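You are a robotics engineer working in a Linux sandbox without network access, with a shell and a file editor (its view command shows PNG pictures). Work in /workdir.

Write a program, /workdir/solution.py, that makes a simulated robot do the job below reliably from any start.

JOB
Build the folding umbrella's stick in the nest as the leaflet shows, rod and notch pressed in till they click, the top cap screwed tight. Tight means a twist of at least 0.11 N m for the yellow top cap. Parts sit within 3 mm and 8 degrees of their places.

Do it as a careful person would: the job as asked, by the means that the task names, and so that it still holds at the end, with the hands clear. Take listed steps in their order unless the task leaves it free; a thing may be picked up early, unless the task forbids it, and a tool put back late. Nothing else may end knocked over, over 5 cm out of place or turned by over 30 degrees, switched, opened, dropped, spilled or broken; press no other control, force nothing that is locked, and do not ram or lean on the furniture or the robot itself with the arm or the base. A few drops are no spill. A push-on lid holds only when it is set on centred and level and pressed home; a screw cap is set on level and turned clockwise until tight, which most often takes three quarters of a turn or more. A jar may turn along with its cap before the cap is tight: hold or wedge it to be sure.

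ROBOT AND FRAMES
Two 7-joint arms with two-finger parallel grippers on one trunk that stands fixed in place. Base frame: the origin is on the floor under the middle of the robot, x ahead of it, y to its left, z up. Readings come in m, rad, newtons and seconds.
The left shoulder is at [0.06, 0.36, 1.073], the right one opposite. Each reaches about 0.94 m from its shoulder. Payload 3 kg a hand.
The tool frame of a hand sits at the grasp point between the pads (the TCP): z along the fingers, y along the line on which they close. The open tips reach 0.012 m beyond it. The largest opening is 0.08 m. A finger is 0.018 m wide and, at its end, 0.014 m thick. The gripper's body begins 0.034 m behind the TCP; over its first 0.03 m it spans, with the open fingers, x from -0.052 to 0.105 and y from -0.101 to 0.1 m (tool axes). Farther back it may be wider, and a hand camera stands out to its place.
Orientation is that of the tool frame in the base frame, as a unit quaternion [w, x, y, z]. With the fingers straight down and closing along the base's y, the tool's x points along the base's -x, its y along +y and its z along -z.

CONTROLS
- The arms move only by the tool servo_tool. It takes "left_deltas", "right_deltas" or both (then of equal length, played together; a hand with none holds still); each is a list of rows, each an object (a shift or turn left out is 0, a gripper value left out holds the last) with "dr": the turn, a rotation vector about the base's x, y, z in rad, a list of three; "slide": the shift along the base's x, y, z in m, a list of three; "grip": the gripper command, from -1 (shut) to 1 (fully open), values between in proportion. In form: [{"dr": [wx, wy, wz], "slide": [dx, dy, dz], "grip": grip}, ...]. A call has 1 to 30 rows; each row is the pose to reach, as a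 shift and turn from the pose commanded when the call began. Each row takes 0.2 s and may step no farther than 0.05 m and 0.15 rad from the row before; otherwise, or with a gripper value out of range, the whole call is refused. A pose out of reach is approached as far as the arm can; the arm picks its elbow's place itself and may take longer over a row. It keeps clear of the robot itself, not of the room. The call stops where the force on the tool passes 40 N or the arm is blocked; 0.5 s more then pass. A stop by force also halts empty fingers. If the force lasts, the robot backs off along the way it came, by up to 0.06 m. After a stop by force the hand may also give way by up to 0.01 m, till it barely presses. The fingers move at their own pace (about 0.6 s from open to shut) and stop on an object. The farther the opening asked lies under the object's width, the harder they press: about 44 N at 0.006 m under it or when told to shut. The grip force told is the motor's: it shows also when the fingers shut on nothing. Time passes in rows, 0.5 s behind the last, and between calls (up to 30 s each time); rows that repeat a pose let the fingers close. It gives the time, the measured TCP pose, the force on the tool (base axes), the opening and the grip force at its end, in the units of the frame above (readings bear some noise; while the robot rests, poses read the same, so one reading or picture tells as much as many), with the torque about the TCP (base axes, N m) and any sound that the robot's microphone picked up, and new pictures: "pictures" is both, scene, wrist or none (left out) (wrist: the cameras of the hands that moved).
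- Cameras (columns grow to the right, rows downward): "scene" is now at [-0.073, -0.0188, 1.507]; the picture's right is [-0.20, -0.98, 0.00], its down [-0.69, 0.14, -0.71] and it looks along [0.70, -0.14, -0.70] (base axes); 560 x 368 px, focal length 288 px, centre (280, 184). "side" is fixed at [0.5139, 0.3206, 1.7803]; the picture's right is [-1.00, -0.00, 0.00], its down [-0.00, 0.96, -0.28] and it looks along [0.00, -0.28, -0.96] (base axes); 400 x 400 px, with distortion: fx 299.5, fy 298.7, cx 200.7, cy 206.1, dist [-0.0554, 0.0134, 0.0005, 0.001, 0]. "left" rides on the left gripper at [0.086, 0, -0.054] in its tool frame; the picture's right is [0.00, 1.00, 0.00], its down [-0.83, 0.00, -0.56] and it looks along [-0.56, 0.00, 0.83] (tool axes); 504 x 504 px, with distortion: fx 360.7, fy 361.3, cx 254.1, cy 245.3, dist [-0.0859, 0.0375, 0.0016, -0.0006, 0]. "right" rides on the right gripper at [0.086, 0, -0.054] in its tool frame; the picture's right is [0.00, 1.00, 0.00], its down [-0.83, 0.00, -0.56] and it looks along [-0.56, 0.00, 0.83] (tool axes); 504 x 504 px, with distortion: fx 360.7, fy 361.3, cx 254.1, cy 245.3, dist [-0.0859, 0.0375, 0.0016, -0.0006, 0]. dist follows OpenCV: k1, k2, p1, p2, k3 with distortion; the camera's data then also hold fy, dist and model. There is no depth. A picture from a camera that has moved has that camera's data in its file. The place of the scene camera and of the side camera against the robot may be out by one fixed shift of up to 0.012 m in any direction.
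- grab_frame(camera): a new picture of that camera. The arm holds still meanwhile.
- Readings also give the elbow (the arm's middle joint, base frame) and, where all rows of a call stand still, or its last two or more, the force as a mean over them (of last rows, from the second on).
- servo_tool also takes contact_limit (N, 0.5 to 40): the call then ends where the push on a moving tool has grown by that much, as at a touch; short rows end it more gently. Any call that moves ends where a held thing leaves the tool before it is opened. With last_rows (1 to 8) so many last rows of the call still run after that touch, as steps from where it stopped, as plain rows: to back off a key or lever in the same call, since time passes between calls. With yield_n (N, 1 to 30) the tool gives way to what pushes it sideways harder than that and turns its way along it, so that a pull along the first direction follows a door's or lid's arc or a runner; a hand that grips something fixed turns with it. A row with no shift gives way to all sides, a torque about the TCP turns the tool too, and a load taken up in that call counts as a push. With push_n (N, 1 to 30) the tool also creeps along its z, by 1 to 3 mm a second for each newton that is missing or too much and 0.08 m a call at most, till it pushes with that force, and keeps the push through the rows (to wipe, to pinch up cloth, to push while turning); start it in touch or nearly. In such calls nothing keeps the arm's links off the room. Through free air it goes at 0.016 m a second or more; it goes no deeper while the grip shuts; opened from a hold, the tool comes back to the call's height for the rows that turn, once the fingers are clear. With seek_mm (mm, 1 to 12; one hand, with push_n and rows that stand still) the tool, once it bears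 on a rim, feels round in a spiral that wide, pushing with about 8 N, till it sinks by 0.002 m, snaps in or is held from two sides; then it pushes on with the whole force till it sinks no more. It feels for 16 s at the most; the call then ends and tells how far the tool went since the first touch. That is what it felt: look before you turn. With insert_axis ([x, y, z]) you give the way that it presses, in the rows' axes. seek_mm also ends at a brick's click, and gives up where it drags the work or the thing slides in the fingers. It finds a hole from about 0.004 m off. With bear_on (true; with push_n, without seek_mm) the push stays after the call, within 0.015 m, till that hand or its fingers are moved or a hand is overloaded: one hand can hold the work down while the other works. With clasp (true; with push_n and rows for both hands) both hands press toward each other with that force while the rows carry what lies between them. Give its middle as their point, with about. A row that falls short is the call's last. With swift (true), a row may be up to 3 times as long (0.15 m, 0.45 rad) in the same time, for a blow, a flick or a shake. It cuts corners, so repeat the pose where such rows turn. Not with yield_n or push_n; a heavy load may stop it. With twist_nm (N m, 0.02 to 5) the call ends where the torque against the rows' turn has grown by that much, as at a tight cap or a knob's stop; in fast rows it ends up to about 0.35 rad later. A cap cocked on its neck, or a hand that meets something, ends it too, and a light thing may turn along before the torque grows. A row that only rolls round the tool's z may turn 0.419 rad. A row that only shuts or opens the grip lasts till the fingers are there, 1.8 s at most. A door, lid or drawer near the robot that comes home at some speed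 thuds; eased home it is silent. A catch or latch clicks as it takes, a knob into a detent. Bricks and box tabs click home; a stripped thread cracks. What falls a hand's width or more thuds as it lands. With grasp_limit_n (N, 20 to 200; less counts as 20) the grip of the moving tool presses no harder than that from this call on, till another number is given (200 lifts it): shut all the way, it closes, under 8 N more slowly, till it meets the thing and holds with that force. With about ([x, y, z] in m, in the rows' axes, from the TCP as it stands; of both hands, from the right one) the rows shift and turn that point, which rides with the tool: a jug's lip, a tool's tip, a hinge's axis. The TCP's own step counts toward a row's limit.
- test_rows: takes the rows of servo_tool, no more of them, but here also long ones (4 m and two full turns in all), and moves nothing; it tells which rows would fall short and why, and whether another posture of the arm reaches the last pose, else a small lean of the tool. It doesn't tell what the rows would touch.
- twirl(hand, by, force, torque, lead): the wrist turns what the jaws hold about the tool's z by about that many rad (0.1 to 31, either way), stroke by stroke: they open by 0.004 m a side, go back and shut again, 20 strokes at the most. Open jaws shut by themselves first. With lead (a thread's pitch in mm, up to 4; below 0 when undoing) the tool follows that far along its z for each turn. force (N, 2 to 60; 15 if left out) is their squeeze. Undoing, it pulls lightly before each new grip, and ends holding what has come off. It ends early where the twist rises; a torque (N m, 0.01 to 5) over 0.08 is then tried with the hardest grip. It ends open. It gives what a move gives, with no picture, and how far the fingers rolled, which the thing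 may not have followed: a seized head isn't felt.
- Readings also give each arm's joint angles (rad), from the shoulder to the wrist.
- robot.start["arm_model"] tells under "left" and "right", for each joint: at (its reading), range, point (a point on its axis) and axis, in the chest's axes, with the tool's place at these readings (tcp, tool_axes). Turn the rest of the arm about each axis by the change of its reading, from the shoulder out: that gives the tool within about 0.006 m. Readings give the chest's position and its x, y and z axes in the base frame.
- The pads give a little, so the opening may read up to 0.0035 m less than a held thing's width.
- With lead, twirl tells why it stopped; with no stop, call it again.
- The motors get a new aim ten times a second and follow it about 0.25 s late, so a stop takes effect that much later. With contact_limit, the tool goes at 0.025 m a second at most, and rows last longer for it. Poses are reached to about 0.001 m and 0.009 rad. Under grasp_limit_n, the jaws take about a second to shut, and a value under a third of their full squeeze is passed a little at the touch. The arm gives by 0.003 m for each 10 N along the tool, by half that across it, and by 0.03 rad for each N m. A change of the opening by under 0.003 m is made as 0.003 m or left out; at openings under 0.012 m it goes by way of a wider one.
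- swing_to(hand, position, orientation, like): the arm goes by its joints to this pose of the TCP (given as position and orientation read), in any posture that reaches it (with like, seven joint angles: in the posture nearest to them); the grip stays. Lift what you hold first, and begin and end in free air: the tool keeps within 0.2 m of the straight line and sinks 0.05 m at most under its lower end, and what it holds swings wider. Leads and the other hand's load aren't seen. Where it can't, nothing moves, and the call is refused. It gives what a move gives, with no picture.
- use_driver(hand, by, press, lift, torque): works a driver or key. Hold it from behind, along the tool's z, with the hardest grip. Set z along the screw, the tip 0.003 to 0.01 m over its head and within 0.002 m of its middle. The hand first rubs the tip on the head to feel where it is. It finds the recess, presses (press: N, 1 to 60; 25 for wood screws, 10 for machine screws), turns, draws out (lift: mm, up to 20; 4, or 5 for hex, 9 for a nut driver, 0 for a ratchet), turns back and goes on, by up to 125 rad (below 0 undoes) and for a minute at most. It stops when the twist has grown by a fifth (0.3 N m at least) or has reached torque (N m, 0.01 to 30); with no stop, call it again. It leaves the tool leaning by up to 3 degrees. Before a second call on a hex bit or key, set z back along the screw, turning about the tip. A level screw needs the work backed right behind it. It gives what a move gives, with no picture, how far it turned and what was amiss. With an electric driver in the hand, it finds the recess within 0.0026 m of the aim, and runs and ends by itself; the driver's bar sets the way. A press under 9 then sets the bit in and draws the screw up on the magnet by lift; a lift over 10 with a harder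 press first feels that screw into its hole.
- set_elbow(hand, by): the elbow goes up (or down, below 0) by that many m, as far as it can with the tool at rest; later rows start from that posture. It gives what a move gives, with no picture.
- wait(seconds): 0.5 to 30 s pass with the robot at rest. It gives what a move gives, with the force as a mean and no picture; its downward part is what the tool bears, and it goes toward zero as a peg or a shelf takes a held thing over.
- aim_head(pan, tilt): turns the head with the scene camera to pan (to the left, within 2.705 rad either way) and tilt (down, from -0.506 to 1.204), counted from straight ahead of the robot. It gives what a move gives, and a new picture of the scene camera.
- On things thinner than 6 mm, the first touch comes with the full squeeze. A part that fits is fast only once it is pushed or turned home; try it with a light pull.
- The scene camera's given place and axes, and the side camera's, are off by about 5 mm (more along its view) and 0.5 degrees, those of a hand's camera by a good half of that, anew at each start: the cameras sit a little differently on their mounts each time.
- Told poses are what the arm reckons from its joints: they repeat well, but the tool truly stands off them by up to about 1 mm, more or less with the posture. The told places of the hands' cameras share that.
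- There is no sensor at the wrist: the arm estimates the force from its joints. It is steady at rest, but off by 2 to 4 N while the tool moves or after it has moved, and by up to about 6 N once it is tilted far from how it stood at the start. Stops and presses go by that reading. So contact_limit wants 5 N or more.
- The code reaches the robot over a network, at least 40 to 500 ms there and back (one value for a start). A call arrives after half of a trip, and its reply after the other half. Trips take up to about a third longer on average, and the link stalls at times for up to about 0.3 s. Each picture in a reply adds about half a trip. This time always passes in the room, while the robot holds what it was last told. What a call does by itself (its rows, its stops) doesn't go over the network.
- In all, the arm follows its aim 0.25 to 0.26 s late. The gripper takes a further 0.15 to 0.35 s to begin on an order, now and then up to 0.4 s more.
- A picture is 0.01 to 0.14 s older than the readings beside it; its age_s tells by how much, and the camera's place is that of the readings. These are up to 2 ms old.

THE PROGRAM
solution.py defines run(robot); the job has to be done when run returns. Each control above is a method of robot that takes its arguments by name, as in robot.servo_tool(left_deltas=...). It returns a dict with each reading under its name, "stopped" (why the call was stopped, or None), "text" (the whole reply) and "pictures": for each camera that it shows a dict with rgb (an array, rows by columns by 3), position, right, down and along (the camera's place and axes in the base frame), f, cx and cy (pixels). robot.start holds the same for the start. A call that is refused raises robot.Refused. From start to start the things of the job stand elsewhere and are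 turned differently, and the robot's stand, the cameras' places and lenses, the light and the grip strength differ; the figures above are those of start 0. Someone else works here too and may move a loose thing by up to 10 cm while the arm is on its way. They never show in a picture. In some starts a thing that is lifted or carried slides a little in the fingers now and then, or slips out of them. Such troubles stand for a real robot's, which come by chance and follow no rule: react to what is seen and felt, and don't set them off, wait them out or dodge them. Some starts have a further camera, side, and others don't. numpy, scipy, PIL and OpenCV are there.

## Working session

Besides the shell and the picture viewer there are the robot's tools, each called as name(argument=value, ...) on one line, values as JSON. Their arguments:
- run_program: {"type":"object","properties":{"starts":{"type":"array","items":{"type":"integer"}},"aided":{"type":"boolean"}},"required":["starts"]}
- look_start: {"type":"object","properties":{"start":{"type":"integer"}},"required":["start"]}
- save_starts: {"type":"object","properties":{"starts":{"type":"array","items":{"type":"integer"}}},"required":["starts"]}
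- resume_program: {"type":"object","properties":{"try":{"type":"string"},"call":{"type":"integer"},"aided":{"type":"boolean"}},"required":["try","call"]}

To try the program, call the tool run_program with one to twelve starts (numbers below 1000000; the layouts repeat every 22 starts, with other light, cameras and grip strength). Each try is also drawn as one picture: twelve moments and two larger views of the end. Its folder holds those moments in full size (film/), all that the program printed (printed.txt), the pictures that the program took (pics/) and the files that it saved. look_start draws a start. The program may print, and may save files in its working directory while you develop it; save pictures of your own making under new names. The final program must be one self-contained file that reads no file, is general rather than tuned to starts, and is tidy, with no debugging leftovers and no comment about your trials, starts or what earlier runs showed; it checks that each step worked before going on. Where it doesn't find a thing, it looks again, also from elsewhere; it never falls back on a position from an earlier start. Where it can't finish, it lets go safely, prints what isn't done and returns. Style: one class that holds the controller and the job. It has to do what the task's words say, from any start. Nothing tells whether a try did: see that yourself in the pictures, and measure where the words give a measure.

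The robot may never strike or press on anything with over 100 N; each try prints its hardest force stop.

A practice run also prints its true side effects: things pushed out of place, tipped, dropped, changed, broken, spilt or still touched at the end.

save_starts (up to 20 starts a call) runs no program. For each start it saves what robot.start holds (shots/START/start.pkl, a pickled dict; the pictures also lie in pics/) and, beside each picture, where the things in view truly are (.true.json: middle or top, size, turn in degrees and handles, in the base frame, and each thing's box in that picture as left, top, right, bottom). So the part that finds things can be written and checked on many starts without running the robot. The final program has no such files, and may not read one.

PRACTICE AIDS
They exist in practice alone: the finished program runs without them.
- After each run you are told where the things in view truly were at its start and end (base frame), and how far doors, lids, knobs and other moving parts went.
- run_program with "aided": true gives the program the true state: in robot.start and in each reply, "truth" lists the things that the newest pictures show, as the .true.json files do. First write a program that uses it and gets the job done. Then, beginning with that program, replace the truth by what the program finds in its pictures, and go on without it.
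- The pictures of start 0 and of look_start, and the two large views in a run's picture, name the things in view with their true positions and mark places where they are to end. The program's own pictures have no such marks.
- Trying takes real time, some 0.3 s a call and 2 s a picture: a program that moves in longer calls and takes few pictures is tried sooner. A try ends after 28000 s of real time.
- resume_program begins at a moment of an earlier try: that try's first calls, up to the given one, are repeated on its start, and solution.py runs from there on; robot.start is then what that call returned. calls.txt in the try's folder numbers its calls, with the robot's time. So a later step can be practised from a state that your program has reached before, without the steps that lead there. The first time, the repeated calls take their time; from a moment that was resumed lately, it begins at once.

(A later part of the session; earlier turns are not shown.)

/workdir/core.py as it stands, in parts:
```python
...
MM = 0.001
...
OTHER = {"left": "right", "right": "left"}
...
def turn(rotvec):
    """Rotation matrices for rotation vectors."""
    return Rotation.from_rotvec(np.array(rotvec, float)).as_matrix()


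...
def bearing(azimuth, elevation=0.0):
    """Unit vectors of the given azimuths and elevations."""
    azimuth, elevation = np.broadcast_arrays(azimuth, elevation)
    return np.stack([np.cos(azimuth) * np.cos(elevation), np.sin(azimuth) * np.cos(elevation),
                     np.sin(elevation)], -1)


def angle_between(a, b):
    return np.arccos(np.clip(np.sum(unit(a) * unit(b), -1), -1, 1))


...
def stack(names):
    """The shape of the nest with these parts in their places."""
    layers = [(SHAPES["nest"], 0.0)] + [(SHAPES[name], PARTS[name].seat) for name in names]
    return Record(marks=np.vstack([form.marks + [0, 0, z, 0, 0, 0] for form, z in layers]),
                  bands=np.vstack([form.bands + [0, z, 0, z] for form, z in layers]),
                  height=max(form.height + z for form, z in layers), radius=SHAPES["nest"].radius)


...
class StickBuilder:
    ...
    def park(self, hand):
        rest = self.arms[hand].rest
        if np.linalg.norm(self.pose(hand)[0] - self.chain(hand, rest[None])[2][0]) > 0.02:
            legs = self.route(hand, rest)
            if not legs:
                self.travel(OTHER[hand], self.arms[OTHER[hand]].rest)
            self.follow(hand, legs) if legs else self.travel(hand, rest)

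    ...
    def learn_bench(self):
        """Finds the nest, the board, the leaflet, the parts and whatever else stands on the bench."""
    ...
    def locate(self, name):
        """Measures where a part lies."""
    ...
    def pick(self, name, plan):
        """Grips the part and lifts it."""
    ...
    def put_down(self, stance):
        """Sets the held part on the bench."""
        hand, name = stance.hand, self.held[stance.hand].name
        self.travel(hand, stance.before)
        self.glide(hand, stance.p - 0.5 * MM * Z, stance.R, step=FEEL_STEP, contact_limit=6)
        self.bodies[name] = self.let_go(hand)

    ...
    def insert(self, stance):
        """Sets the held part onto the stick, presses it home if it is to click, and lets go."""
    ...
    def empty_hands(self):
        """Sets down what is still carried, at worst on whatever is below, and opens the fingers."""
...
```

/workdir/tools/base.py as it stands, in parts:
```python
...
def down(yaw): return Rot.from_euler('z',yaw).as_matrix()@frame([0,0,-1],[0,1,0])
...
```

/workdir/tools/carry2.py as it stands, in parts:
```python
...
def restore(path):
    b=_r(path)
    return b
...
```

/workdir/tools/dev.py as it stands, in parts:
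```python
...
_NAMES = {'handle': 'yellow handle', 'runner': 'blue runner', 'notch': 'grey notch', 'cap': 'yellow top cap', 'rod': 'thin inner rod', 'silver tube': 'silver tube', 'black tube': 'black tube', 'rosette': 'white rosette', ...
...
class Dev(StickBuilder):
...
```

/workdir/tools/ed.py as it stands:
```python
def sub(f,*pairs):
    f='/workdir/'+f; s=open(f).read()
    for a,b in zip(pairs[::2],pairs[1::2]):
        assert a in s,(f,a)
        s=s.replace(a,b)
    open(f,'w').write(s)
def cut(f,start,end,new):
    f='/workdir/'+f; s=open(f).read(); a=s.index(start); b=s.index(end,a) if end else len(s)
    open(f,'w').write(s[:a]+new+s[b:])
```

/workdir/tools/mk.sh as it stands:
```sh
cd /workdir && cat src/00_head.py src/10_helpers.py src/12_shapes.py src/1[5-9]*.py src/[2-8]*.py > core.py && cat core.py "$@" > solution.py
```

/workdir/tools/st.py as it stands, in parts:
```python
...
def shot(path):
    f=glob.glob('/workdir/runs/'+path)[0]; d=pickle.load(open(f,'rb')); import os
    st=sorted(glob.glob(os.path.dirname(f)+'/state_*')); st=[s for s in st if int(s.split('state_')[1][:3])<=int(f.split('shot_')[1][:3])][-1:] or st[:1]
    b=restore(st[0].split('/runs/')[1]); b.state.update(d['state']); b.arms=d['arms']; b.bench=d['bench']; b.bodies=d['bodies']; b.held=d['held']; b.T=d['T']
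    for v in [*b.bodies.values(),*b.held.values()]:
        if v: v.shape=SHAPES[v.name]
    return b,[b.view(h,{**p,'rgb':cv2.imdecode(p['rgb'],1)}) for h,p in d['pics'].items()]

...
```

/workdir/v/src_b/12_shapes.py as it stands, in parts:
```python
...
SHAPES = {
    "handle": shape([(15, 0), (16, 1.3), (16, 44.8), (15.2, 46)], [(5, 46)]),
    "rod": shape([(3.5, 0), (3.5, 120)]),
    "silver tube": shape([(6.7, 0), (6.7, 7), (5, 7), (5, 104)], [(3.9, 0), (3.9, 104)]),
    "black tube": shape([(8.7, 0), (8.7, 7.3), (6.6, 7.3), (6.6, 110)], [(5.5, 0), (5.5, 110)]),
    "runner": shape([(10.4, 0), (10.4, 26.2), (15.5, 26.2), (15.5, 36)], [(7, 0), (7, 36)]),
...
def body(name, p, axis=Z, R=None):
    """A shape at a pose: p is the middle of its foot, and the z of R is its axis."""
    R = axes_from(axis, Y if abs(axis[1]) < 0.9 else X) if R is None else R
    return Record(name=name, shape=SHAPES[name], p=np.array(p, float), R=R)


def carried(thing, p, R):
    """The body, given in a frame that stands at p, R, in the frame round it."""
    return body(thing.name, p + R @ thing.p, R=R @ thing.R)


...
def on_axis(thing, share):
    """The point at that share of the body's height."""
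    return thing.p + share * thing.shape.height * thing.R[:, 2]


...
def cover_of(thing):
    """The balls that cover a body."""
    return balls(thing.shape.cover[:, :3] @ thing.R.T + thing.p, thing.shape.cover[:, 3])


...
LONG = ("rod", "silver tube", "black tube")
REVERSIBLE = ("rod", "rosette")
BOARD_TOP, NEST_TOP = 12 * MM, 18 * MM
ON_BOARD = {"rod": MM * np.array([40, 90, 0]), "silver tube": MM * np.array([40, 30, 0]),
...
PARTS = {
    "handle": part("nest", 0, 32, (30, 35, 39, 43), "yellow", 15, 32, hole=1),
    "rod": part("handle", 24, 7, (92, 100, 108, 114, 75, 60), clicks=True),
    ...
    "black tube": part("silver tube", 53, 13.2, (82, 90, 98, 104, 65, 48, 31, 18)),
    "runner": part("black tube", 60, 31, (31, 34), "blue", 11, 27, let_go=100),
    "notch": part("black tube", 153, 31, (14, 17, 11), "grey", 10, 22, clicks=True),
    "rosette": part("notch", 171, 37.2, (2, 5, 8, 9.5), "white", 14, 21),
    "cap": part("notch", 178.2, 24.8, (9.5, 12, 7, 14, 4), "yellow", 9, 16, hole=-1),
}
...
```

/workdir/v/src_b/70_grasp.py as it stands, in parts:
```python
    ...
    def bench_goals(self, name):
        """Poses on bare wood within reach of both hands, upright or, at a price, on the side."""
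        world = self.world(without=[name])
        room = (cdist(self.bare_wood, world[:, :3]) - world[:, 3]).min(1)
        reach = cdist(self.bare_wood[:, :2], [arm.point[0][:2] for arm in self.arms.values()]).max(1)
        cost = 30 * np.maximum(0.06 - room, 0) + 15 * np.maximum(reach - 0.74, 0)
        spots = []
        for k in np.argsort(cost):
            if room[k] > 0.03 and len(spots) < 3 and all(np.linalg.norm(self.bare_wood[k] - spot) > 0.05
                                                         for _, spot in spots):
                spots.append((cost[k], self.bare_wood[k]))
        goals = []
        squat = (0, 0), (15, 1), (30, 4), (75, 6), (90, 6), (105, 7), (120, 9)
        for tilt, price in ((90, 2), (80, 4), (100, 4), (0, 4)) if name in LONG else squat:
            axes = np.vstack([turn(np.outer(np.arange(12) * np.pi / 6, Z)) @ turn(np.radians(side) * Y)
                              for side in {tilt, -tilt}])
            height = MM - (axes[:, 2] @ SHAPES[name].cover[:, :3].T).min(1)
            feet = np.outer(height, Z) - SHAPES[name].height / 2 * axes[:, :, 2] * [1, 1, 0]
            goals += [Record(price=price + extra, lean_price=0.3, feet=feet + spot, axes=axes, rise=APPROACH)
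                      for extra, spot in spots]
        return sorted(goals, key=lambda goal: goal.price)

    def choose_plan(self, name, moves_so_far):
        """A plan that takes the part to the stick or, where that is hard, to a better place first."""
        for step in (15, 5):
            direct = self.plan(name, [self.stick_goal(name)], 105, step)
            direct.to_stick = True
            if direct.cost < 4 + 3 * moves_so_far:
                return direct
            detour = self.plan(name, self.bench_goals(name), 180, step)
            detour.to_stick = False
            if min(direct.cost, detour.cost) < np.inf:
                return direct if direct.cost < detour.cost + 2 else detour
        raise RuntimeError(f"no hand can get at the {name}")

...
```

```bash
cd /workdir && cat tools/ed.py tools/carry.py | head -70; ls runs/060_start59 | grep -E 'shot_(2[5-9]|3[0-3])|state'; nproc
```

```text
def sub(f,*pairs):
    f='/workdir/'+f; s=open(f).read()
    for a,b in zip(pairs[::2],pairs[1::2]):
        assert a in s,(f,a)
        s=s.replace(a,b)
    open(f,'w').write(s)
def cut(f,start,end,new):
    f='/workdir/'+f; s=open(f).read(); a=s.index(start); b=s.index(end,a) if end else len(s)
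    open(f,'w').write(s[:a]+new+s[b:])
import sys; sys.path.insert(0,'/workdir/tools')
from st import *
import os, multiprocessing as mp
def put_arm(b,h,q,opening):
    _,_,tcp,tool=b.chain(h,q[None]); x,y,z,w=Rotation.from_matrix(tool[0]).as_quat()
    b.state.update({h+'_joint angles':q,h+'_position':tcp[0],h+'_orientation':[w,x,y,z],h+'_opening':opening})
def case(f):
    try:
        b,_=shot(f.split('/runs/')[1])
        name=next(n for n in PARTS if n not in b.done)
        if name not in b.bodies or (name=='cap' and b.threaded(b.bodies[name])): return None
        b.random=np.random.default_rng(0); t0=time.time()
        plan=b.choose_plan(name,0); h=plan.hand; t1=time.time()
        put_arm(b,OTHER[h],b.arms[OTHER[h]].rest,.08); put_arm(b,h,plan.pick.before,PARTS[name].width)
        b.bodies.pop(name); b.held[h]=plan.held; b.arms[h].trail=[]
        legs=b.route(h,plan.put.before)
        if not legs: return (f[14:-14],name,plan.to_stick,plan.cost,9,9,9,9,9,t1-t0,time.time()-t1)
        q=np.vstack([a+np.outer(np.linspace(0,1,30),c-a) for a,c in legs]); p=b.chain(h,q)[2]
        L=np.linalg.norm(np.diff(p,axis=0),axis=1).sum()
        return (f[14:-14],name,plan.to_stick,plan.cost,p[:,2].max()-max(p[0,2],p[-1,2]),L,np.linalg.norm(p[0]-p[-1]),sum(np.abs((c-a)*JOINT_LEVER).max() for a,c in legs),len(legs),t1-t0,time.time()-t1)
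    except Exception as e: return ('ERR',f,repr(e))
if __name__=='__main__':
    fs=sorted(sum([glob.glob(f'/workdir/runs/{r}/shot_*_reach_for.pkl') for r in ('031_*','032_*','039_*','044_*','058_*')],[]))
    R=[r for r in mp.Pool(2).map(case,fs,1) if r]; print([r for r in R if r[0]=='ERR'][:3]); R=[r for r in R if r[0]!='ERR']
    pickle.dump(R,open('/workdir/carry_%s.pkl'%sys.argv[1],'wb'))
    for n in PARTS:
        A=np.array([r[3:] for r in R if r[1]==n],float); print(f'{n:12s}',len(A),'noroute',(A[:,1]==9).sum(),end=' '); A=A[A[:,1]<9]
        print('cost %.2f extra height med/90/max'%A[:,0].mean(),np.percentile(A[:,1],[50,90,100]).round(2),'length',np.percentile(A[:,2],[50,90]).round(2),'straight',np.median(A[:,3]).round(2),'joint',np.percentile(A[:,4],[50,90]).round(1),'legs',A[:,5].mean().round(1),'t',A[:,6:].mean(0).round(1))
    print([(r[0],r[1],round(r[4],2),round(r[7],1)) for r in R if r[4]>.08])
shot_251_inspect.pkl
shot_255_inspect.pkl
shot_260_inspect.pkl
shot_267_reach_for.pkl
shot_292_inspect.pkl
shot_296_inspect.pkl
shot_298_inspect.pkl
shot_302_reach_for.pkl
shot_318_inspect.pkl
shot_321_inspect.pkl
shot_324_inspect.pkl
shot_330_reach_for.pkl
state_019_handle.pkl
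state_052_rod.pkl
state_082_silver.pkl
state_109_black.pkl
state_135_runner.pkl
state_171_notch.pkl
state_216_rosette.pkl
state_245_cap.pkl
state_550_end.pkl
2
```

```bash
cd /workdir && cat src/20_arm.py src/30_move.py
```

```text
    # ---------------------------------------------------------------- model of the arms

    def read_arm_model(self, hand):
        """The arm's joints and its camera's mount, in the base frame, and the gain that a dim camera needs."""
        told = self.state["arm_model"][hand]
        chest, chest_axes = np.array(self.state["chest position"]), np.array(self.state["chest axes"])
        limits = np.array(told["range"], float)
        limits[3, 0] = 0.52  # the arm is at full stretch here; the elbow is not to pass it
        axis = unit(np.array(told["axis"]) @ chest_axes)
        tool = np.array(told["tool_axes"]) @ chest_axes
        picture = self.state["pictures"].get(hand) or self.robot.grab_frame(camera=hand)["pictures"][hand]
        p, R = self.pose(hand)
        return Record(at=np.array(told["at"]), low=limits[:, 0], high=limits[:, 1], axis=axis,
                      cross=np.array([np.cross(np.eye(3), a) for a in axis]),
                      point=np.array(told["point"]) @ chest_axes + chest,
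                      tcp=np.array(told["tcp"]) @ chest_axes + chest, tool=axes_from(tool[2], tool[1]),
                      eye=(picture["position"] - p) @ R, eye_error=np.zeros(3), trail=[],
                      eye_axes=R.T @ axes_from(picture["along"], picture["down"]),
                      gain=max(1.0, USUAL_LIGHT / (float(np.median(to_light(picture["rgb"]))) + 1e-4)))

    def chain(self, hand, q):
        """Joint points, joint axes, TCP and tool axes for rows of joint angles."""
        arm = self.arms[hand]
        R, shift = np.tile(np.eye(3), (len(q), 1, 1)), 0.0
        points, axes = [], []
        for j, K in enumerate(arm.cross):
            points.append(R @ arm.point[j] + shift)
            axes.append(R @ arm.axis[j])
            angle = (q[:, j] - arm.at[j])[:, None, None]
            R = R @ (np.eye(3) + np.sin(angle) * K + (1 - np.cos(angle)) * (K @ K))
            shift = points[-1] - R @ arm.point[j]
        return np.stack(points, 1), np.stack(axes, 1), R @ arm.tcp + shift, R @ arm.tool

    def first_guess(self, hand, p, R):
        """Elbow-up postures toward tool poses, with the last joint turned to suit."""
        arm = self.arms[hand]
        wrist = p - 0.2 * R[:, :, 2] - arm.point[0]
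        q = np.tile([0.0, 0.3, 0.0, 1.8, 0.0, 1.05, 0.0], (len(p), 1))
        q[:, 0] = np.arctan2(wrist[:, 1], wrist[:, 0]) * -SIDE[hand]
        rest = np.swapaxes(self.chain(hand, q)[3], 1, 2) @ R
        roll = -SIDE[hand] * np.arctan2(rest[:, 1, 0] - rest[:, 0, 1], rest[:, 0, 0] + rest[:, 1, 1])
        middle = (arm.low[6] + arm.high[6]) / 2
        q[:, 6] = (roll - middle + np.pi) % (2 * np.pi) - np.pi + middle
        return np.clip(q, arm.low, arm.high)

    def solve(self, hand, p, R, q=None):
        """Postures for rows of tool poses, and their strain (infinite where a pose isn't reached).

        With postures q to begin from, the joints move as little as they can, as under servo_tool.
        """
        arm = self.arms[hand]
        free = q is None
        q = self.first_guess(hand, p, R) if free else np.broadcast_to(q, (len(p), 7))
        middle, half = (arm.low + arm.high) / 2, (arm.high - arm.low) / 2
        for left in range(45 if free else 16, -1, -1):
            points, axes, tcp, tool = self.chain(hand, q)
            miss = np.hstack([p - tcp, 0.2 * turn_between(tool, R)])
            J = np.concatenate([np.cross(axes, tcp[:, None] - points), 0.2 * axes], 2).transpose(0, 2, 1)
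            if left:
                inverse = np.linalg.solve(J @ J.transpose(0, 2, 1) + 1e-4 * np.eye(6), J).transpose(0, 2, 1)
                pull = np.zeros_like(q)
                if free and left > 10:
                    pull = -0.5 * ((q - middle) / half) ** 7 - q * [0, 0, 0.12, 0, 0.03, 0, 0]
                    pull[:, 3] = 0
                step = pull + rotated(inverse, miss - rotated(J, pull))
                step /= np.maximum(1, np.abs(step).max(1, keepdims=True) / 0.3)
                q = np.clip(q + step, arm.low, arm.high)
        room = np.minimum(q - arm.low, arm.high - q)
        strain = np.sum(np.maximum(0, 1 - room / 0.45) ** 2, 1) * 3 + 0.1 * np.abs(q[:, 2])
        strain += np.maximum(0, 1 - np.linalg.svd(J, compute_uv=False)[:, -1] / 0.05) ** 2 * 2
        return q, np.where((np.linalg.norm(miss, axis=1) < 0.001) & (room.min(1) > 0.04), strain, np.inf)

    @staticmethod
    def arm_balls(hand, points, axes):
        """Balls round upper arm, forearm and wrist: centres for each posture, and radii."""
        shoulder, elbow, wrist, flange = points[:, 1], points[:, 3], points[:, 5], points[:, 6]
        fore, bulge, tool = (-SIDE[hand] * axes[:, j] for j in (4, 5, 6))  # the left arm is mirrored
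        cover = [((shoulder + elbow) / 2, 0.09), (elbow, 0.10), (wrist - 0.29 * fore, 0.085),
                 (wrist - 0.21 * fore, 0.07), (wrist - 0.14 * fore + 0.06 * bulge, 0.06),
                 (wrist - 0.07 * fore + 0.08 * bulge, 0.055), (wrist + 0.075 * bulge, 0.068), (wrist, 0.065),
                 (flange - 0.08 * tool, 0.055), (flange - 0.04 * tool, 0.055)]
        return np.stack([centre for centre, _ in cover], 1), np.array([radius for _, radius in cover])

    def arm_as_obstacle(self, hand, q=None, opening=None):
        """An arm as balls, as it stands or in a given posture."""
        points, axes, tcp, tool = self.chain(hand, np.array([self.joints(hand) if q is None else q]))
        centres, radii = self.arm_balls(hand, points, axes)
        boxes = hand_boxes(self.opening(hand) if opening is None else opening)
        skin = np.vstack([box_skin(box, 0.015) for box in boxes])
        return np.vstack([balls(centres[0], radii + 0.01), balls(skin @ tool[0].T + tcp[0], 0.003)])

    def hand_clearance(self, p, R, opening, world, load=None):
        """Free room round the hand, and round the balls of its load, for rows of tool poses."""
        boxes = hand_boxes(opening)
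        middle, half = (boxes[:, 0:6:2] + boxes[:, 1:6:2]) / 2, (boxes[:, 1:6:2] - boxes[:, 0:6:2]) / 2
        lowest = p[:, 2:] + R[:, 2] @ middle.T - np.abs(R[:, 2]) @ half.T - boxes[:, 6]
        room = np.minimum(lowest.min(1) - self.bench, 0.06)
        rows = np.flatnonzero(room > -0.005)
        pose, ball = np.nonzero(cdist((p - 0.04 * R[:, :, 2])[rows], world[:, :3]) - world[:, 3] < 0.18)
        pose, radius = rows[pose], world[ball, 3]
        near = np.einsum("nij,ni->nj", R[pose], world[ball, :3] - p[pose])
        if load is not None:
            room = np.minimum(room, (p[:, 2:] + R[:, 2] @ load[:, :3].T - load[:, 3]).min(1) - self.bench)
            np.minimum.at(room, pose, (cdist(near, load[:, :3]) - load[:, 3]).min(1, initial=np.inf) - radius)
        across, along = np.abs(near[:, 0]) - radius, near[:, 2] - radius
        close = (along < -0.004) | ((along < 0.04) & (across < 0.04))
        near, pose, radius = near[close], pose[close], radius[close]
        gap = np.full(len(near), np.inf)
        for centre, size, margin in zip(middle, half, boxes[:, 6]) if len(near) else ():
            out = np.abs(near - centre) - size
            inside = np.minimum(np.maximum(np.maximum(out[:, 0], out[:, 1]), out[:, 2]), 0)
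            out = np.maximum(out, 0)
            gap = np.minimum(gap, np.sqrt(np.einsum("ni,ni->n", out, out)) + inside - margin)
        np.minimum.at(room, pose, gap - radius)
        return room

    def clearance(self, hand, q, opening, world, load=None):
        """Free room round the whole arm for rows of joint angles."""
        points, axes, tcp, tool = self.chain(hand, q)
        centres, radii = self.arm_balls(hand, points, axes)
        gap = (cdist(centres.reshape(-1, 3), world[:, :3]) - world[:, 3]).min(1).reshape(len(q), -1)
        gap = np.minimum(gap, centres[:, :, 2] - self.bench) - radii
        trunk = np.minimum(tcp[:, 0], centres[:, 6:, 0].min(1)) - 0.24
        return np.minimum(np.minimum(gap.min(1), trunk), self.hand_clearance(tcp, tool, opening, world, load))

    # ---------------------------------------------------------------- moves

    def world(self, hand=None, without=()):
        """Balls round what stands on the bench and, for a hand, round the other arm."""
        known = [cover_of(thing) for name, thing in self.bodies.items() if name not in without]
        return np.vstack([self.clutter, *known] + ([self.arm_as_obstacle(OTHER[hand])] if hand else []))

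    def load(self, hand):
        """Balls over what the hand holds, in tool axes."""
        return self.held[hand] and balls(cover_of(self.held[hand])[::3, :3], 3 * MM)

    def shift(self, hand, slide=np.zeros(3), twist=np.zeros(3), step=0.02, opening=None, **options):
        """Shifts and turns the tool along a straight line from where it was last sent."""
        count = max(np.linalg.norm(slide) / step, np.linalg.norm(twist) / 0.1)
        count = int(np.clip(np.ceil(count), 1, 29))
        shares = [(i + 1) / count for i in range(count)] + [1.0]
        rows = [{"slide": (share * slide).tolist(), "dr": (share * twist).tolist()} for share in shares]
        if opening is not None:
            rows[0]["grip"] = float(np.clip(2 * opening / WIDE_OPEN - 1, -1, 1))
        return self.call("servo_tool", **{hand + "_deltas": rows}, **options)

    def glide(self, hand, p, R=None, **options):
        """Goes straight to a pose."""
        now, axes = self.pose(hand)
        return self.shift(hand, p - now, np.zeros(3) if R is None else turn_between(axes, R), **options)

    def set_fingers(self, hand, opening):
        return self.shift(hand, opening=opening)

    def stopovers(self, hand, q, count):
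        """Postures that lead from this one up, back or inward, and count more that are picked at random."""
        arm, (_, _, tcp, tool) = self.arms[hand], self.chain(hand, q[None])
        ways = np.array([Z, unit((arm.point[0] - tcp[0]) * [1, 1, 0]), -tool[0, :, 2]])
        usual = [(0.02, 0, 0), (0.04, 0, 0), (0.065, 0, 0), (0.09, 0, 0), (0.12, 0, 0), (0.15, 0.02, 0),
                 (0.22, 0.05, 0), (0.3, 0.08, 0), (0, 0, 0.08), (0.12, 0.05, 0.1), (0.02, 0.1, 0), (0.14, 0.16, 0)]
        shifts = np.vstack([usual, self.random.normal((0.06, 0.12, 0.06), 0.08, (count, 3))]) @ ways
        shifts[len(usual):] += self.random.normal(0, 0.03, (count, 3))
        out = self.solve(hand, tcp + shifts, np.repeat(tool, len(shifts), 0), q)[0]
        farther = out[len(usual):] + self.random.random((count, 1)) * (arm.rest - out[len(usual):])
        farther += self.random.normal(0, 0.15, farther.shape)
        return np.vstack([out, np.clip(farther, arm.low + 0.1, arm.high - 0.1)])

    def route(self, hand, goal):
        """A short chain of postures that leads to the goal with room to spare, if one is found."""
        surroundings = self.opening(hand), self.world(hand), self.load(hand)
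        ends = np.array([self.joints(hand), goal])
        end_points, end_room = self.chain(hand, ends)[2], self.clearance(hand, ends, *surroundings)

        def spare(q):
            away = cdist(self.chain(hand, q)[2], end_points)
            wanted = np.minimum((end_room - 0.002 + 0.3 * away).min(1), 0.025)
            return self.clearance(hand, q, *surroundings) - wanted

        def clear(a, b):
            q = a + np.outer(spaced(0, 1, 0.035 / max(np.abs((b - a) * JOINT_LEVER).max(), 0.035)), b - a)
            return all(spare(some).min() >= -slack for some in (q[len(q) // 8::4], q))

        def joined(tree, stop):
            chain = min(tree, key=lambda chain: np.linalg.norm((chain[-1] - stop) * JOINT_LEVER))
            if clear(chain[-1], stop):
                tree.append(chain + [stop])
                return tree[-1]

        def shortened(chain):
            far = next((k for k in range(len(chain) - 1, 1, -1) if clear(chain[0], chain[k])), 1)
            return [(chain[0], chain[far])] + (shortened(chain[far:]) if far < len(chain) - 1 else [])

        arm, trees = self.arms[hand], ([[ends[0]]], [[ends[1]]])
        for count, slack in ((0, 0.0), (12, 0.0), (25, 0.0), (25, 0.005), (25, 0.01)):
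            stops = np.vstack([goal, arm.rest, *arm.trail, *[self.stopovers(hand, q, count) for q in ends]])
            stops = stops[spare(stops) >= -slack]
            price = cdist(stops * JOINT_LEVER, ends * JOINT_LEVER).sum(1)
            price += 30 * bool(self.held[hand]) * self.chain(hand, stops)[2][:, 2]  # a part is carried low
            for stop in stops[np.argsort(price)]:
                out, back = (joined(tree, stop) for tree in trees)
                if out and back:
                    return shortened(out + back[-2::-1])
        return None

    def travel(self, hand, goal):
        legs = self.route(hand, goal)
        if not legs:
            raise RuntimeError(f"the {hand} arm has no clear way")
        self.follow(hand, legs)

    def follow(self, hand, legs):
        """Takes the arm from posture to posture, in swings short enough to stay on the checked way.

        With a part in the hand they are so short that it gains little speed, and isn't flung if it slips.
        """
        self.arms[hand].trail = [a for a, _ in legs]
        longest = 0.12 if self.held[hand] else 0.7
        for a, b in legs:
            reach = np.abs((b - a) * JOINT_LEVER).max()
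            if reach < 0.005:
                continue
            for share in spaced(0, 1, longest / reach)[1:]:
                q = a + share * (b - a)
                _, _, tcp, tool = self.chain(hand, q[None])
                x, y, z, w = Rotation.from_matrix(tool[0]).as_quat().tolist()
                try:
                    reply = self.call("swing_to", hand=hand, position=tcp[0].tolist(), orientation=[w, x, y, z],
                                      like=q.tolist())
                except self.robot.Refused:
                    reply = self.glide(hand, tcp[0], tool[0], step=0.04)
                if reply["stopped"]:
                    raise RuntimeError(f"the {hand} arm was stopped: {reply['stopped']}")

    def park(self, hand):
        rest = self.arms[hand].rest
        if np.linalg.norm(self.pose(hand)[0] - self.chain(hand, rest[None])[2][0]) > 0.02:
            legs = self.route(hand, rest)
            if not legs:
                self.travel(OTHER[hand], self.arms[OTHER[hand]].rest)
            self.follow(hand, legs) if legs else self.travel(hand, rest)

    def aim_camera(self, hand, eyes, target, price=0.0, margin=0.02, also=()):
        """Points the hand's camera at the target from one of the places. Tells whether it could.

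        Each place has its price. The arm keeps the margin from all things and from further balls.
        """
        arm, world = self.arms[hand], np.vstack([self.world(hand), *also])
        index, roll = grid(np.arange(len(eyes)), np.arange(12) * np.pi / 6)
        R = axes_from((target - eyes)[index], -Z + 0.01 * X) @ turn(np.outer(roll, Z)) @ arm.eye_axes.T
        p, price = eyes[index] - R @ arm.eye, np.broadcast_to(price, len(eyes))[index]
        order = np.array([k for k in np.argsort(price) if R[k, 2, 2] < 0.1])
        options = []
        for batch in np.array_split(order, len(order) // 60 + 1):
            if options and price[batch[0]] > min(cost for cost, _ in options) - 0.6:
                break
            batch = batch[self.hand_clearance(p[batch], R[batch], WIDE_OPEN, world) > margin]
            if len(batch):
                q, cost = self.solve(hand, p[batch], R[batch])
                cost += price[batch] + 0.25 * np.linalg.norm((q - self.joints(hand)) * JOINT_LEVER, axis=1)
                good = np.isfinite(cost) & (self.clearance(hand, q, WIDE_OPEN, world) > margin)
                options += zip(cost[good], q[good])
        for _, q in sorted(options, key=lambda option: option[0])[:4]:
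            legs = self.route(hand, q)
            if legs:
                self.follow(hand, legs)
                return True
        return False
```

```bash
cd /workdir && python3 - <<'E'
import sys; sys.path.insert(0,'tools')
from ed import *
sub('src/70_grasp.py',
'''        """Poses on bare wood within reach of both hands, upright or, at a price, on the side."""''',
'''        """Poses on bare wood within reach of both hands, upright or, at a price, on the side.

        To lay an upside-down part on its side, the hand may have to let go of it a little above the wood.
        """''',
'''        squat = (0, 0), (15, 1), (30, 4), (75, 6), (90, 6), (105, 7), (120, 9)
        for tilt, price in ((90, 2), (80, 4), (100, 4), (0, 4)) if name in LONG else squat:
''','''        long = (90, 1, 2), (80, 1, 4), (100, 1, 4), (0, 1, 4)  # tilt in degrees, gap over the wood in mm, price
        squat = (0, 1, 0), (15, 1, 1), (30, 1, 4), (75, 1, 6), (90, 1, 6), (90, 5, 8), (90, 9, 10), (90, 14, 13)
        for tilt, gap, price in long if name in LONG else squat:
''',
"height = MM - (axes","height = gap * MM - (axes")
sub('src/12_shapes.py','(9.5, 12, 7, 14, 4)','(9.5, 12, 7, 14, 4, 1)')
E
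sh tools/mk.sh tools/dev.py
cat > tools/flip.py <<'E'
import sys; sys.path.insert(0,'/workdir/tools')
from carry import *
def load(f):
    b=restore(f.split('/runs/')[1]); b.random=np.random.default_rng(0); b.first_views=[]; b.held={h:None for h in OTHER}
    return b
def lay(b,name,tilt,c,az):
    axis=bearing(az,np.radians(90-tilt)); t=body(name,np.array([*c[:2],0.])-SHAPES[name].height/2*axis*[1,1,0],axis)
    t.p[2]+=b.bench-cover_of(t)[:,2].min(); b.bodies[name]=t
def one(a):
    f,name,tilt,where=a; b=load(f); rng=np.random.default_rng(len(f)+tilt); out=[]
    c=on_axis(b.bodies[name],.5) if where=='own' else b.bench_goals(name)[0].feet[0]
    lay(b,name,tilt,c,rng.uniform(0,6.3)); t0=time.time()
    for moves in range(5):
        try: r=b.choose_plan(name,moves)
        except RuntimeError as e: out.append('NONE'); break
        end=carried(r.held,r.put.p,r.put.R); tl=np.degrees(angle_between(end.R[:,2],Z))
        out.append(f"{r.hand[0]} c{r.cost:.1f} lean{np.degrees(np.arctan2(r.held.R[0,2],-r.held.R[2,2])):.0f} foot{(r.held.p[[0,2]]*1000).round(0)} "+('STICK' if r.to_stick else f"->{tl:.0f} gap{(cover_of(end)[:,2].min()-b.bench)*1000:.0f}"))
        if r.to_stick: break
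        rest={'handle':90,'runner':78,'notch':90 if tl>80 else 60,'cap':90}[name]
        lay(b,name,0 if tl<35 else rest,on_axis(end,.5),np.arctan2(end.R[1,2],end.R[0,2]))
    return f"{f[14:26]} {name} {tilt} {where} {time.time()-t0:.0f}s: "+' | '.join(out)
if __name__=='__main__':
    name,tilt,where=sys.argv[1],int(sys.argv[2]),sys.argv[3]
    fs=sorted(sum([glob.glob(f'/workdir/runs/{r}/state_*_{name}.pkl') for r in sys.argv[4:]],[]))
    for s in mp.Pool(2).imap(one,[(f,name,tilt,where) for f in fs]): print(s,flush=True)
E
ls runs/*/state_*_cap.pkl | cut -d/ -f2 | tr '\n' ' '; echo
export OMP_NUM_THREADS=1 OPENBLAS_NUM_THREADS=1; python3 tools/flip.py cap 179 spot '060_*' '039_*'
```

```text
020_start0 024_start13 024_start16 025_start1 025_start15 025_start3 025_start6 026_start14 026_start2 026_start4 026_start9 030_start12 030_start17 030_start19 030_start20 030_start5 030_start7 031_start0 031_start18 031_start20 031_start21 039_start22 039_start24 039_start505 039_start510 039_start535 039_start571 044_start38 044_start41 060_start59 
039_start22/ cap 179 spot 13s: l c12.5 lean150 foot[-6.  6.] ->90 gap9 | r c2.0 lean-75 foot[9. 6.] STICK
039_start24/ cap 179 spot 8s: r c12.6 lean150 foot[-6.  6.] ->90 gap9 | r c2.3 lean-90 foot[10.  4.] STICK
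039_start505 cap 179 spot 11s: r c12.6 lean150 foot[-6.  6.] ->90 gap9 | r c2.3 lean-90 foot[10.  4.] STICK
039_start510 cap 179 spot 11s: r c12.6 lean150 foot[-6.  6.] ->90 gap9 | r c2.4 lean-90 foot[10.  4.] STICK
039_start535 cap 179 spot 13s: r c12.5 lean150 foot[-6.  6.] ->90 gap9 | r c2.0 lean-75 foot[9. 6.] STICK
039_start571 cap 179 spot 12s: r c12.6 lean150 foot[-6.  6.] ->90 gap9 | r c2.1 lean-75 foot[9. 6.] STICK
060_start59/ cap 179 spot 10s: r c12.6 lean150 foot[-6.  6.] ->90 gap9 | r c2.7 lean-90 foot[10. 10.] STICK
```

```bash
cd /workdir && export OMP_NUM_THREADS=1 OPENBLAS_NUM_THREADS=1; python3 tools/flip.py cap 179 own '060_*' '039_*' '030_*'; python3 tools/flip.py cap 130 own '060_*' '025_start15' '039_*'; python3 tools/flip.py runner 179 own '060_*' '039_*'; python3 tools/flip.py handle 179 own '060_*' '039_*';  python3 tools/flip.py notch 138 own '060_*' '039_*' 025_start3 026_start4
```

```text
030_start12/ cap 179 own 6s: l c12.6 lean150 foot[-6.  6.] ->90 gap9 | r c2.3 lean-90 foot[10.  4.] STICK
030_start17/ cap 179 own 5s: r c13.2 lean150 foot[-6.  6.] ->90 gap9 | l c1.9 lean-45 foot[ 7. 14.] STICK
030_start19/ cap 179 own 8s: l c12.5 lean150 foot[-6.  6.] ->90 gap9 | r c2.0 lean-75 foot[9. 6.] STICK
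030_start20/ cap 179 own 51s: NONE
030_start5/s cap 179 own 6s: l c12.5 lean150 foot[-6.  6.] ->90 gap9 | r c2.0 lean-75 foot[9. 6.] STICK
030_start7/s cap 179 own 32s: NONE
039_start22/ cap 179 own 8s: l c12.5 lean150 foot[-6.  6.] ->90 gap9 | r c2.0 lean-75 foot[9. 6.] STICK
039_start24/ cap 179 own 9s: l c12.6 lean150 foot[-6.  6.] ->90 gap9 | r c2.3 lean-90 foot[10.  4.] STICK
039_start505 cap 179 own 48s: NONE
039_start510 cap 179 own 9s: r c12.5 lean150 foot[-6.  6.] ->90 gap9 | r c2.4 lean-90 foot[10.  4.] STICK
039_start535 cap 179 own 31s: NONE
039_start571 cap 179 own 44s: NONE
060_start59/ cap 179 own 107s: NONE
025_start15/ cap 130 own 56s: NONE
039_start22/ cap 130 own 1s: r c2.6 lean-90 foot[10.  8.] STICK
039_start24/ cap 130 own 13s: r c4.1 lean-105 foot[11.  7.] STICK
039_start505 cap 130 own 22s: r c8.2 lean135 foot[-9.  3.] ->90 gap1 | r c2.3 lean-90 foot[10.  4.] STICK
039_start510 cap 130 own 3s: r c3.3 lean-105 foot[11.  7.] STICK
039_start535 cap 130 own 20s: r c9.3 lean120 foot[-4.  8.] ->75 gap1 | r c2.0 lean-75 foot[9. 6.] STICK
039_start571 cap 130 own 21s: r c8.2 lean135 foot[-9.  3.] ->90 gap1 | r c2.3 lean-90 foot[10.  4.] STICK
060_start59/ cap 130 own 47s: NONE
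039_start22/ runner 179 own 3s: NONE
039_start24/ runner 179 own 5s: NONE
039_start505 runner 179 own 2s: NONE
039_start510 runner 179 own 2s: NONE
039_start535 runner 179 own 5s: NONE
039_start571 runner 179 own 3s: NONE
060_start59/ runner 179 own 2s: NONE
039_start22/ handle 179 own 8s: r c9.7 lean150 foot[-20. -19.] ->90 gap5 | l c1.8 lean60 foot[-26.  19.] STICK
039_start24/ handle 179 own 17s: l c11.8 lean150 foot[-20. -19.] ->90 gap5 | r c7.4 lean120 foot[-26. -11.] ->75 gap1 | l c2.6 lean90 foot[-39.   6.] ->15 gap1 | l c0.4 lean0 foot[ 0. 34.] STICK
039_start505 handle 179 own 12s: l c11.9 lean150 foot[-17. -21.] ->90 gap9 | l c5.8 lean105 foot[-39.  -1.] ->30 gap1 | l c0.3 lean0 foot[ 0. 34.] STICK
039_start510 handle 179 own 32s: NONE
039_start535 handle 179 own 31s: NONE
039_start571 handle 179 own 11s: l c11.9 lean150 foot[-17. -21.] ->90 gap9 | l c5.8 lean105 foot[-39.  -1.] ->30 gap1 | l c0.3 lean0 foot[ 0. 34.] STICK
060_start59/ handle 179 own 24s: NONE
025_start3/s notch 138 own 10s: l c8.9 lean135 foot[-11.  -1.] ->90 gap1 | r c2.6 lean-90 foot[14.  8.] STICK
026_start4/s notch 138 own 8s: l c7.6 lean135 foot[-8. -4.] ->90 gap1 | r c2.3 lean-90 foot[14.  4.] STICK
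039_start22/ notch 138 own 9s: r c6.2 lean-105 foot[15.  6.] STICK
039_start24/ notch 138 own 6s: r c7.2 lean120 foot[-12.  -3.] ->75 gap1 | r c1.7 lean-60 foot[12. 11.] STICK
039_start505 notch 138 own 6s: r c5.2 lean-105 foot[15.  6.] STICK
039_start510 notch 138 own 6s: l c8.3 lean135 foot[-12.  -0.] ->90 gap1 | l c2.0 lean-60 foot[12. 11.] STICK
039_start535 notch 138 own 5s: r c4.6 lean-105 foot[11.  3.] STICK
039_start571 notch 138 own 5s: r c5.3 lean-105 foot[15.  6.] STICK
060_start59/ notch 138 own 7s: r c7.6 lean135 foot[-13.  -3.] ->90 gap1 | r c2.3 lean-60 foot[ 9. 16.] STICK
```

```bash
cd /workdir && python3 - <<'E'
import sys; sys.path.insert(0,'tools')
from ed import *
cut('src/70_grasp.py','        long = (90, 1, 2)','            axes = np.vstack([turn(np.outer(np.arange(12)',
'''        for tilt, gap, price in LONG_SET_DOWNS if name in LONG else SQUAT_SET_DOWNS:
''')
sub('src/70_grasp.py','''        """Poses on bare wood within reach of both hands, upright or, at a price, on the side.

        To lay an upside-down part on its side, the hand may have to let go of it a little above the wood.
        """''','''        """Poses on bare wood within reach of both hands, upright or, at a price, on the side."""''')
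sub('src/12_shapes.py','''BOARD_TOP, NEST_TOP =''','''# Ways to set a part down: its tilt in degrees, the gap under it in mm, and a price. The hand needs the
# gap to lay an upside-down part on its side. From over 90 degrees a part may topple upside down.
LONG_SET_DOWNS = (90, 1, 2), (80, 1, 4), (100, 1, 4), (0, 1, 4)
SQUAT_SET_DOWNS = ((0, 1, 0), (15, 1, 1), (30, 1, 4), (75, 1, 6), (90, 1, 6), (90, 5, 8), (90, 9, 10), (90, 14, 13),
                   (105, 1, 14), (120, 1, 15), (150, 1, 16), (180, 1, 16))
BOARD_TOP, NEST_TOP =''','31, (31, 34), "blue"','31, (31, 34, 26, 22), "blue"')
E
sh tools/mk.sh tools/dev.py
sed -i "s/lay(b,name,0 if tl<35 else rest,/lay(b,name,0 if tl<35 else 179 if (tl>100 and name=='cap') or tl>135 else 138 if tl>100 and name=='notch' else rest,/" tools/flip.py
export OMP_NUM_THREADS=1 OPENBLAS_NUM_THREADS=1; python3 tools/flip.py cap 179 own '060_*' '039_start5*' 030_start20 030_start7; python3 tools/flip.py cap 130 own '060_*' '025_start15'; python3 tools/flip.py runner 179 own '060_*' '039_*'; python3 tools/flip.py handle 179 own '060_*' '039_start5*'
```

```text
030_start20/ cap 179 own 40s: r c17.4 lean-150 foot[0. 3.] ->120 gap1 | l c16.0 lean-135 foot[1. 3.] ->105 gap1 | l c16.0 lean-135 foot[1. 3.] ->105 gap1 | l c16.0 lean-135 foot[1. 3.] ->105 gap1 | l c16.0 lean-135 foot[1. 3.] ->105 gap1
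030_start7/s cap 179 own 29s: NONE
039_start505 cap 179 own 16s: r c17.0 lean-150 foot[0. 3.] ->120 gap1 | r c12.9 lean150 foot[-6.  6.] ->90 gap9 | r c2.3 lean-90 foot[10.  4.] STICK
039_start510 cap 179 own 7s: r c12.5 lean150 foot[-6.  6.] ->90 gap9 | r c2.4 lean-90 foot[10.  4.] STICK
039_start535 cap 179 own 25s: NONE
039_start571 cap 179 own 15s: r c17.0 lean-150 foot[0. 3.] ->120 gap1 | r c12.9 lean150 foot[-6.  6.] ->90 gap9 | r c2.1 lean-75 foot[9. 6.] STICK
060_start59/ cap 179 own 22s: r c17.8 lean165 foot[-6.  4.] ->120 gap1 | r c12.6 lean150 foot[-6.  6.] ->90 gap9 | r c2.7 lean-90 foot[10. 10.] STICK
025_start15/ cap 130 own 40s: NONE
060_start59/ cap 130 own 40s: NONE
039_start22/ runner 179 own 30s: NONE
039_start24/ runner 179 own 10s: r c10.9 lean150 foot[-16. -13.] ->90 gap5 | r c2.2 lean-75 foot[29. 14.] STICK
039_start505 runner 179 own 6s: r c10.3 lean150 foot[-16. -13.] ->90 gap5 | r c2.1 lean-75 foot[30. 12.] STICK
039_start510 runner 179 own 5s: r c10.5 lean150 foot[-16. -13.] ->90 gap5 | l c2.3 lean-60 foot[25. 23.] STICK
039_start535 runner 179 own 7s: r c16.8 lean165 foot[ -6. -18.] ->120 gap1 | r c1.2 lean-30 foot[15. 30.] STICK
039_start571 runner 179 own 4s: r c10.3 lean150 foot[-16. -13.] ->90 gap5 | l c2.0 lean-60 foot[27. 19.] STICK
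060_start59/ runner 179 own 5s: r c10.3 lean150 foot[-16. -13.] ->90 gap5 | r c1.9 lean-45 foot[18. 30.] STICK
039_start505 handle 179 own 10s: l c11.9 lean150 foot[-17. -21.] ->90 gap9 | l c5.8 lean105 foot[-39.  -1.] ->30 gap1 | l c0.3 lean0 foot[ 0. 34.] STICK
039_start510 handle 179 own 56s: NONE
039_start535 handle 179 own 54s: NONE
039_start571 handle 179 own 8s: l c11.9 lean150 foot[-17. -21.] ->90 gap9 | l c5.8 lean105 foot[-39.  -1.] ->30 gap1 | l c0.3 lean0 foot[ 0. 34.] STICK
060_start59/ handle 179 own 15s: NONE
```

```bash
cd /workdir && python3 - <<'E'
import sys; sys.path.insert(0,'tools')
from ed import *
sub('src/12_shapes.py','(9.5, 12, 7, 14, 4, 1)','(9.5, 12, 7, 14, 4, 0.5)','32, (30, 35, 39, 43), "yellow"','32, (30, 35, 39, 43, 22, 14), "yellow"',
'''                   (105, 1, 14), (120, 1, 15), (150, 1, 16), (180, 1, 16))
''','''                   (105, 1, 14), (120, 1, 15), (150, 1, 16), (180, 1, 16))
LAST_RESORT = 14  # a plan that costs this much is taken only where a finer search finds no better one
''')
sub('src/70_grasp.py','''            if min(direct.cost, detour.cost) < np.inf:
                return direct if direct.cost < detour.cost + 2 else detour
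''','''            if min(direct.cost, detour.cost) < (LAST_RESORT if step > 5 else np.inf):
                return direct if direct.cost < detour.cost + 2 else detour
''')
E
sh tools/mk.sh tools/dev.py
export OMP_NUM_THREADS=1 OPENBLAS_NUM_THREADS=1
cat > /tmp/real.py <<'E'
import sys; sys.path.insert(0,'/workdir/tools')
from flip import *
def f(p):
    b,_=shot(p); b.random=np.random.default_rng(0); t0=time.time()
    r=b.choose_plan('cap',0); end=carried(r.held,r.put.p,r.put.R); tl=np.degrees(angle_between(end.R[:,2],Z))
    return p,np.degrees(angle_between(b.bodies['cap'].R[:,2],Z)).round(1),f"{r.hand[0]} c{r.cost:.1f} lean{np.degrees(np.arctan2(r.held.R[0,2],-r.held.R[2,2])):.0f} foot{(r.held.p[[0,2]]*1000).round(0)} "+('STICK' if r.to_stick else f"->{tl:.0f} gap{(cover_of(end)[:,2].min()-b.bench)*1000:.0f}"),round(time.time()-t0)
for s in mp.Pool(2).imap(f,['060_start59/shot_%s_reach_for.pkl'%k for k in ('267','302','330','450')]): print(s,flush=True)
E
python3 /tmp/real.py; python3 tools/flip.py cap 179 own 030_start20 039_start505;  python3 tools/flip.py handle 179 own '060_*' '039_start510'
```

```text
('060_start59/shot_267_reach_for.pkl', np.float64(129.1), 'r c13.2 lean150 foot[-4.  5.] ->90 gap9', 7)
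('060_start59/shot_302_reach_for.pkl', np.float64(178.4), 'r c12.5 lean150 foot[-5.  6.] ->90 gap9', 9)
('060_start59/shot_330_reach_for.pkl', np.float64(178.9), 'r c12.5 lean150 foot[-5.  6.] ->90 gap9', 9)
('060_start59/shot_450_reach_for.pkl', np.float64(178.4), 'r c12.5 lean150 foot[-5.  6.] ->90 gap9', 9)
030_start20/ cap 179 own 138s: r c17.4 lean-150 foot[0. 3.] ->120 gap1 | r c15.6 lean155 foot[-6.  6.] ->90 gap14 | r c8.9 lean135 foot[-5.  7.] ->90 gap1 | r c3.4 lean-90 foot[10. 10.] STICK
039_start505 cap 179 own 50s: r c17.0 lean-145 foot[0. 3.] ->120 gap1 | r c12.8 lean150 foot[-5.  6.] ->90 gap9 | r c2.3 lean-90 foot[10.  4.] STICK
039_start510 handle 179 own 135s: NONE
060_start59/ handle 179 own 11s: r c7.8 lean-120 foot[12. -3.] ->90 gap1 | l c2.7 lean60 foot[-23.  24.] STICK
```

```bash
cd /workdir && cat > tools/flip_test.py <<'E'

def run(robot):
    global SQUAT_SET_DOWNS
    b = Dev(robot); usual = SQUAT_SET_DOWNS
    for t in robot.start.get('truth') or []: b.T[t['name']] = t
    b.learn_bench()
    for name, rounds in (('cap', 11), ('runner', 6)):
        last = None
        for k in range(rounds):
            try:
                b.stack.append('test'); b.locate(name)
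                tilt = np.degrees(angle_between(b.bodies[name].R[:, 2], Z))
                print(name, 'after', last, 'true tilt', b.T[_NAMES[name]]['tilt'], 'seen', round(tilt), np.round(b.T[_NAMES[name]]['centre'], 3))
                SQUAT_SET_DOWNS = usual if tilt > 110 else ((165, 1, 0), (150, 1, 1), (135, 1, 4), (75, 1, 12))
                plan = b.plan(name, b.bench_goals(name), 180)
                end = carried(plan.held, plan.put.p, plan.put.R)
                last = f"{np.degrees(angle_between(end.R[:, 2], Z)):.0f}/gap {(cover_of(end)[:, 2].min() - b.bench) * 1000:.0f}"
                b.pick(name, plan); b.put_down(plan.put)
            except Exception as e:
                print('trouble', repr(e)); b.empty_hands()
            finally: b.stack.pop()
    for hand in OTHER: b.park(hand)
E
sh tools/mk.sh tools/dev.py tools/flip_test.py
```

```text
(no output)
```

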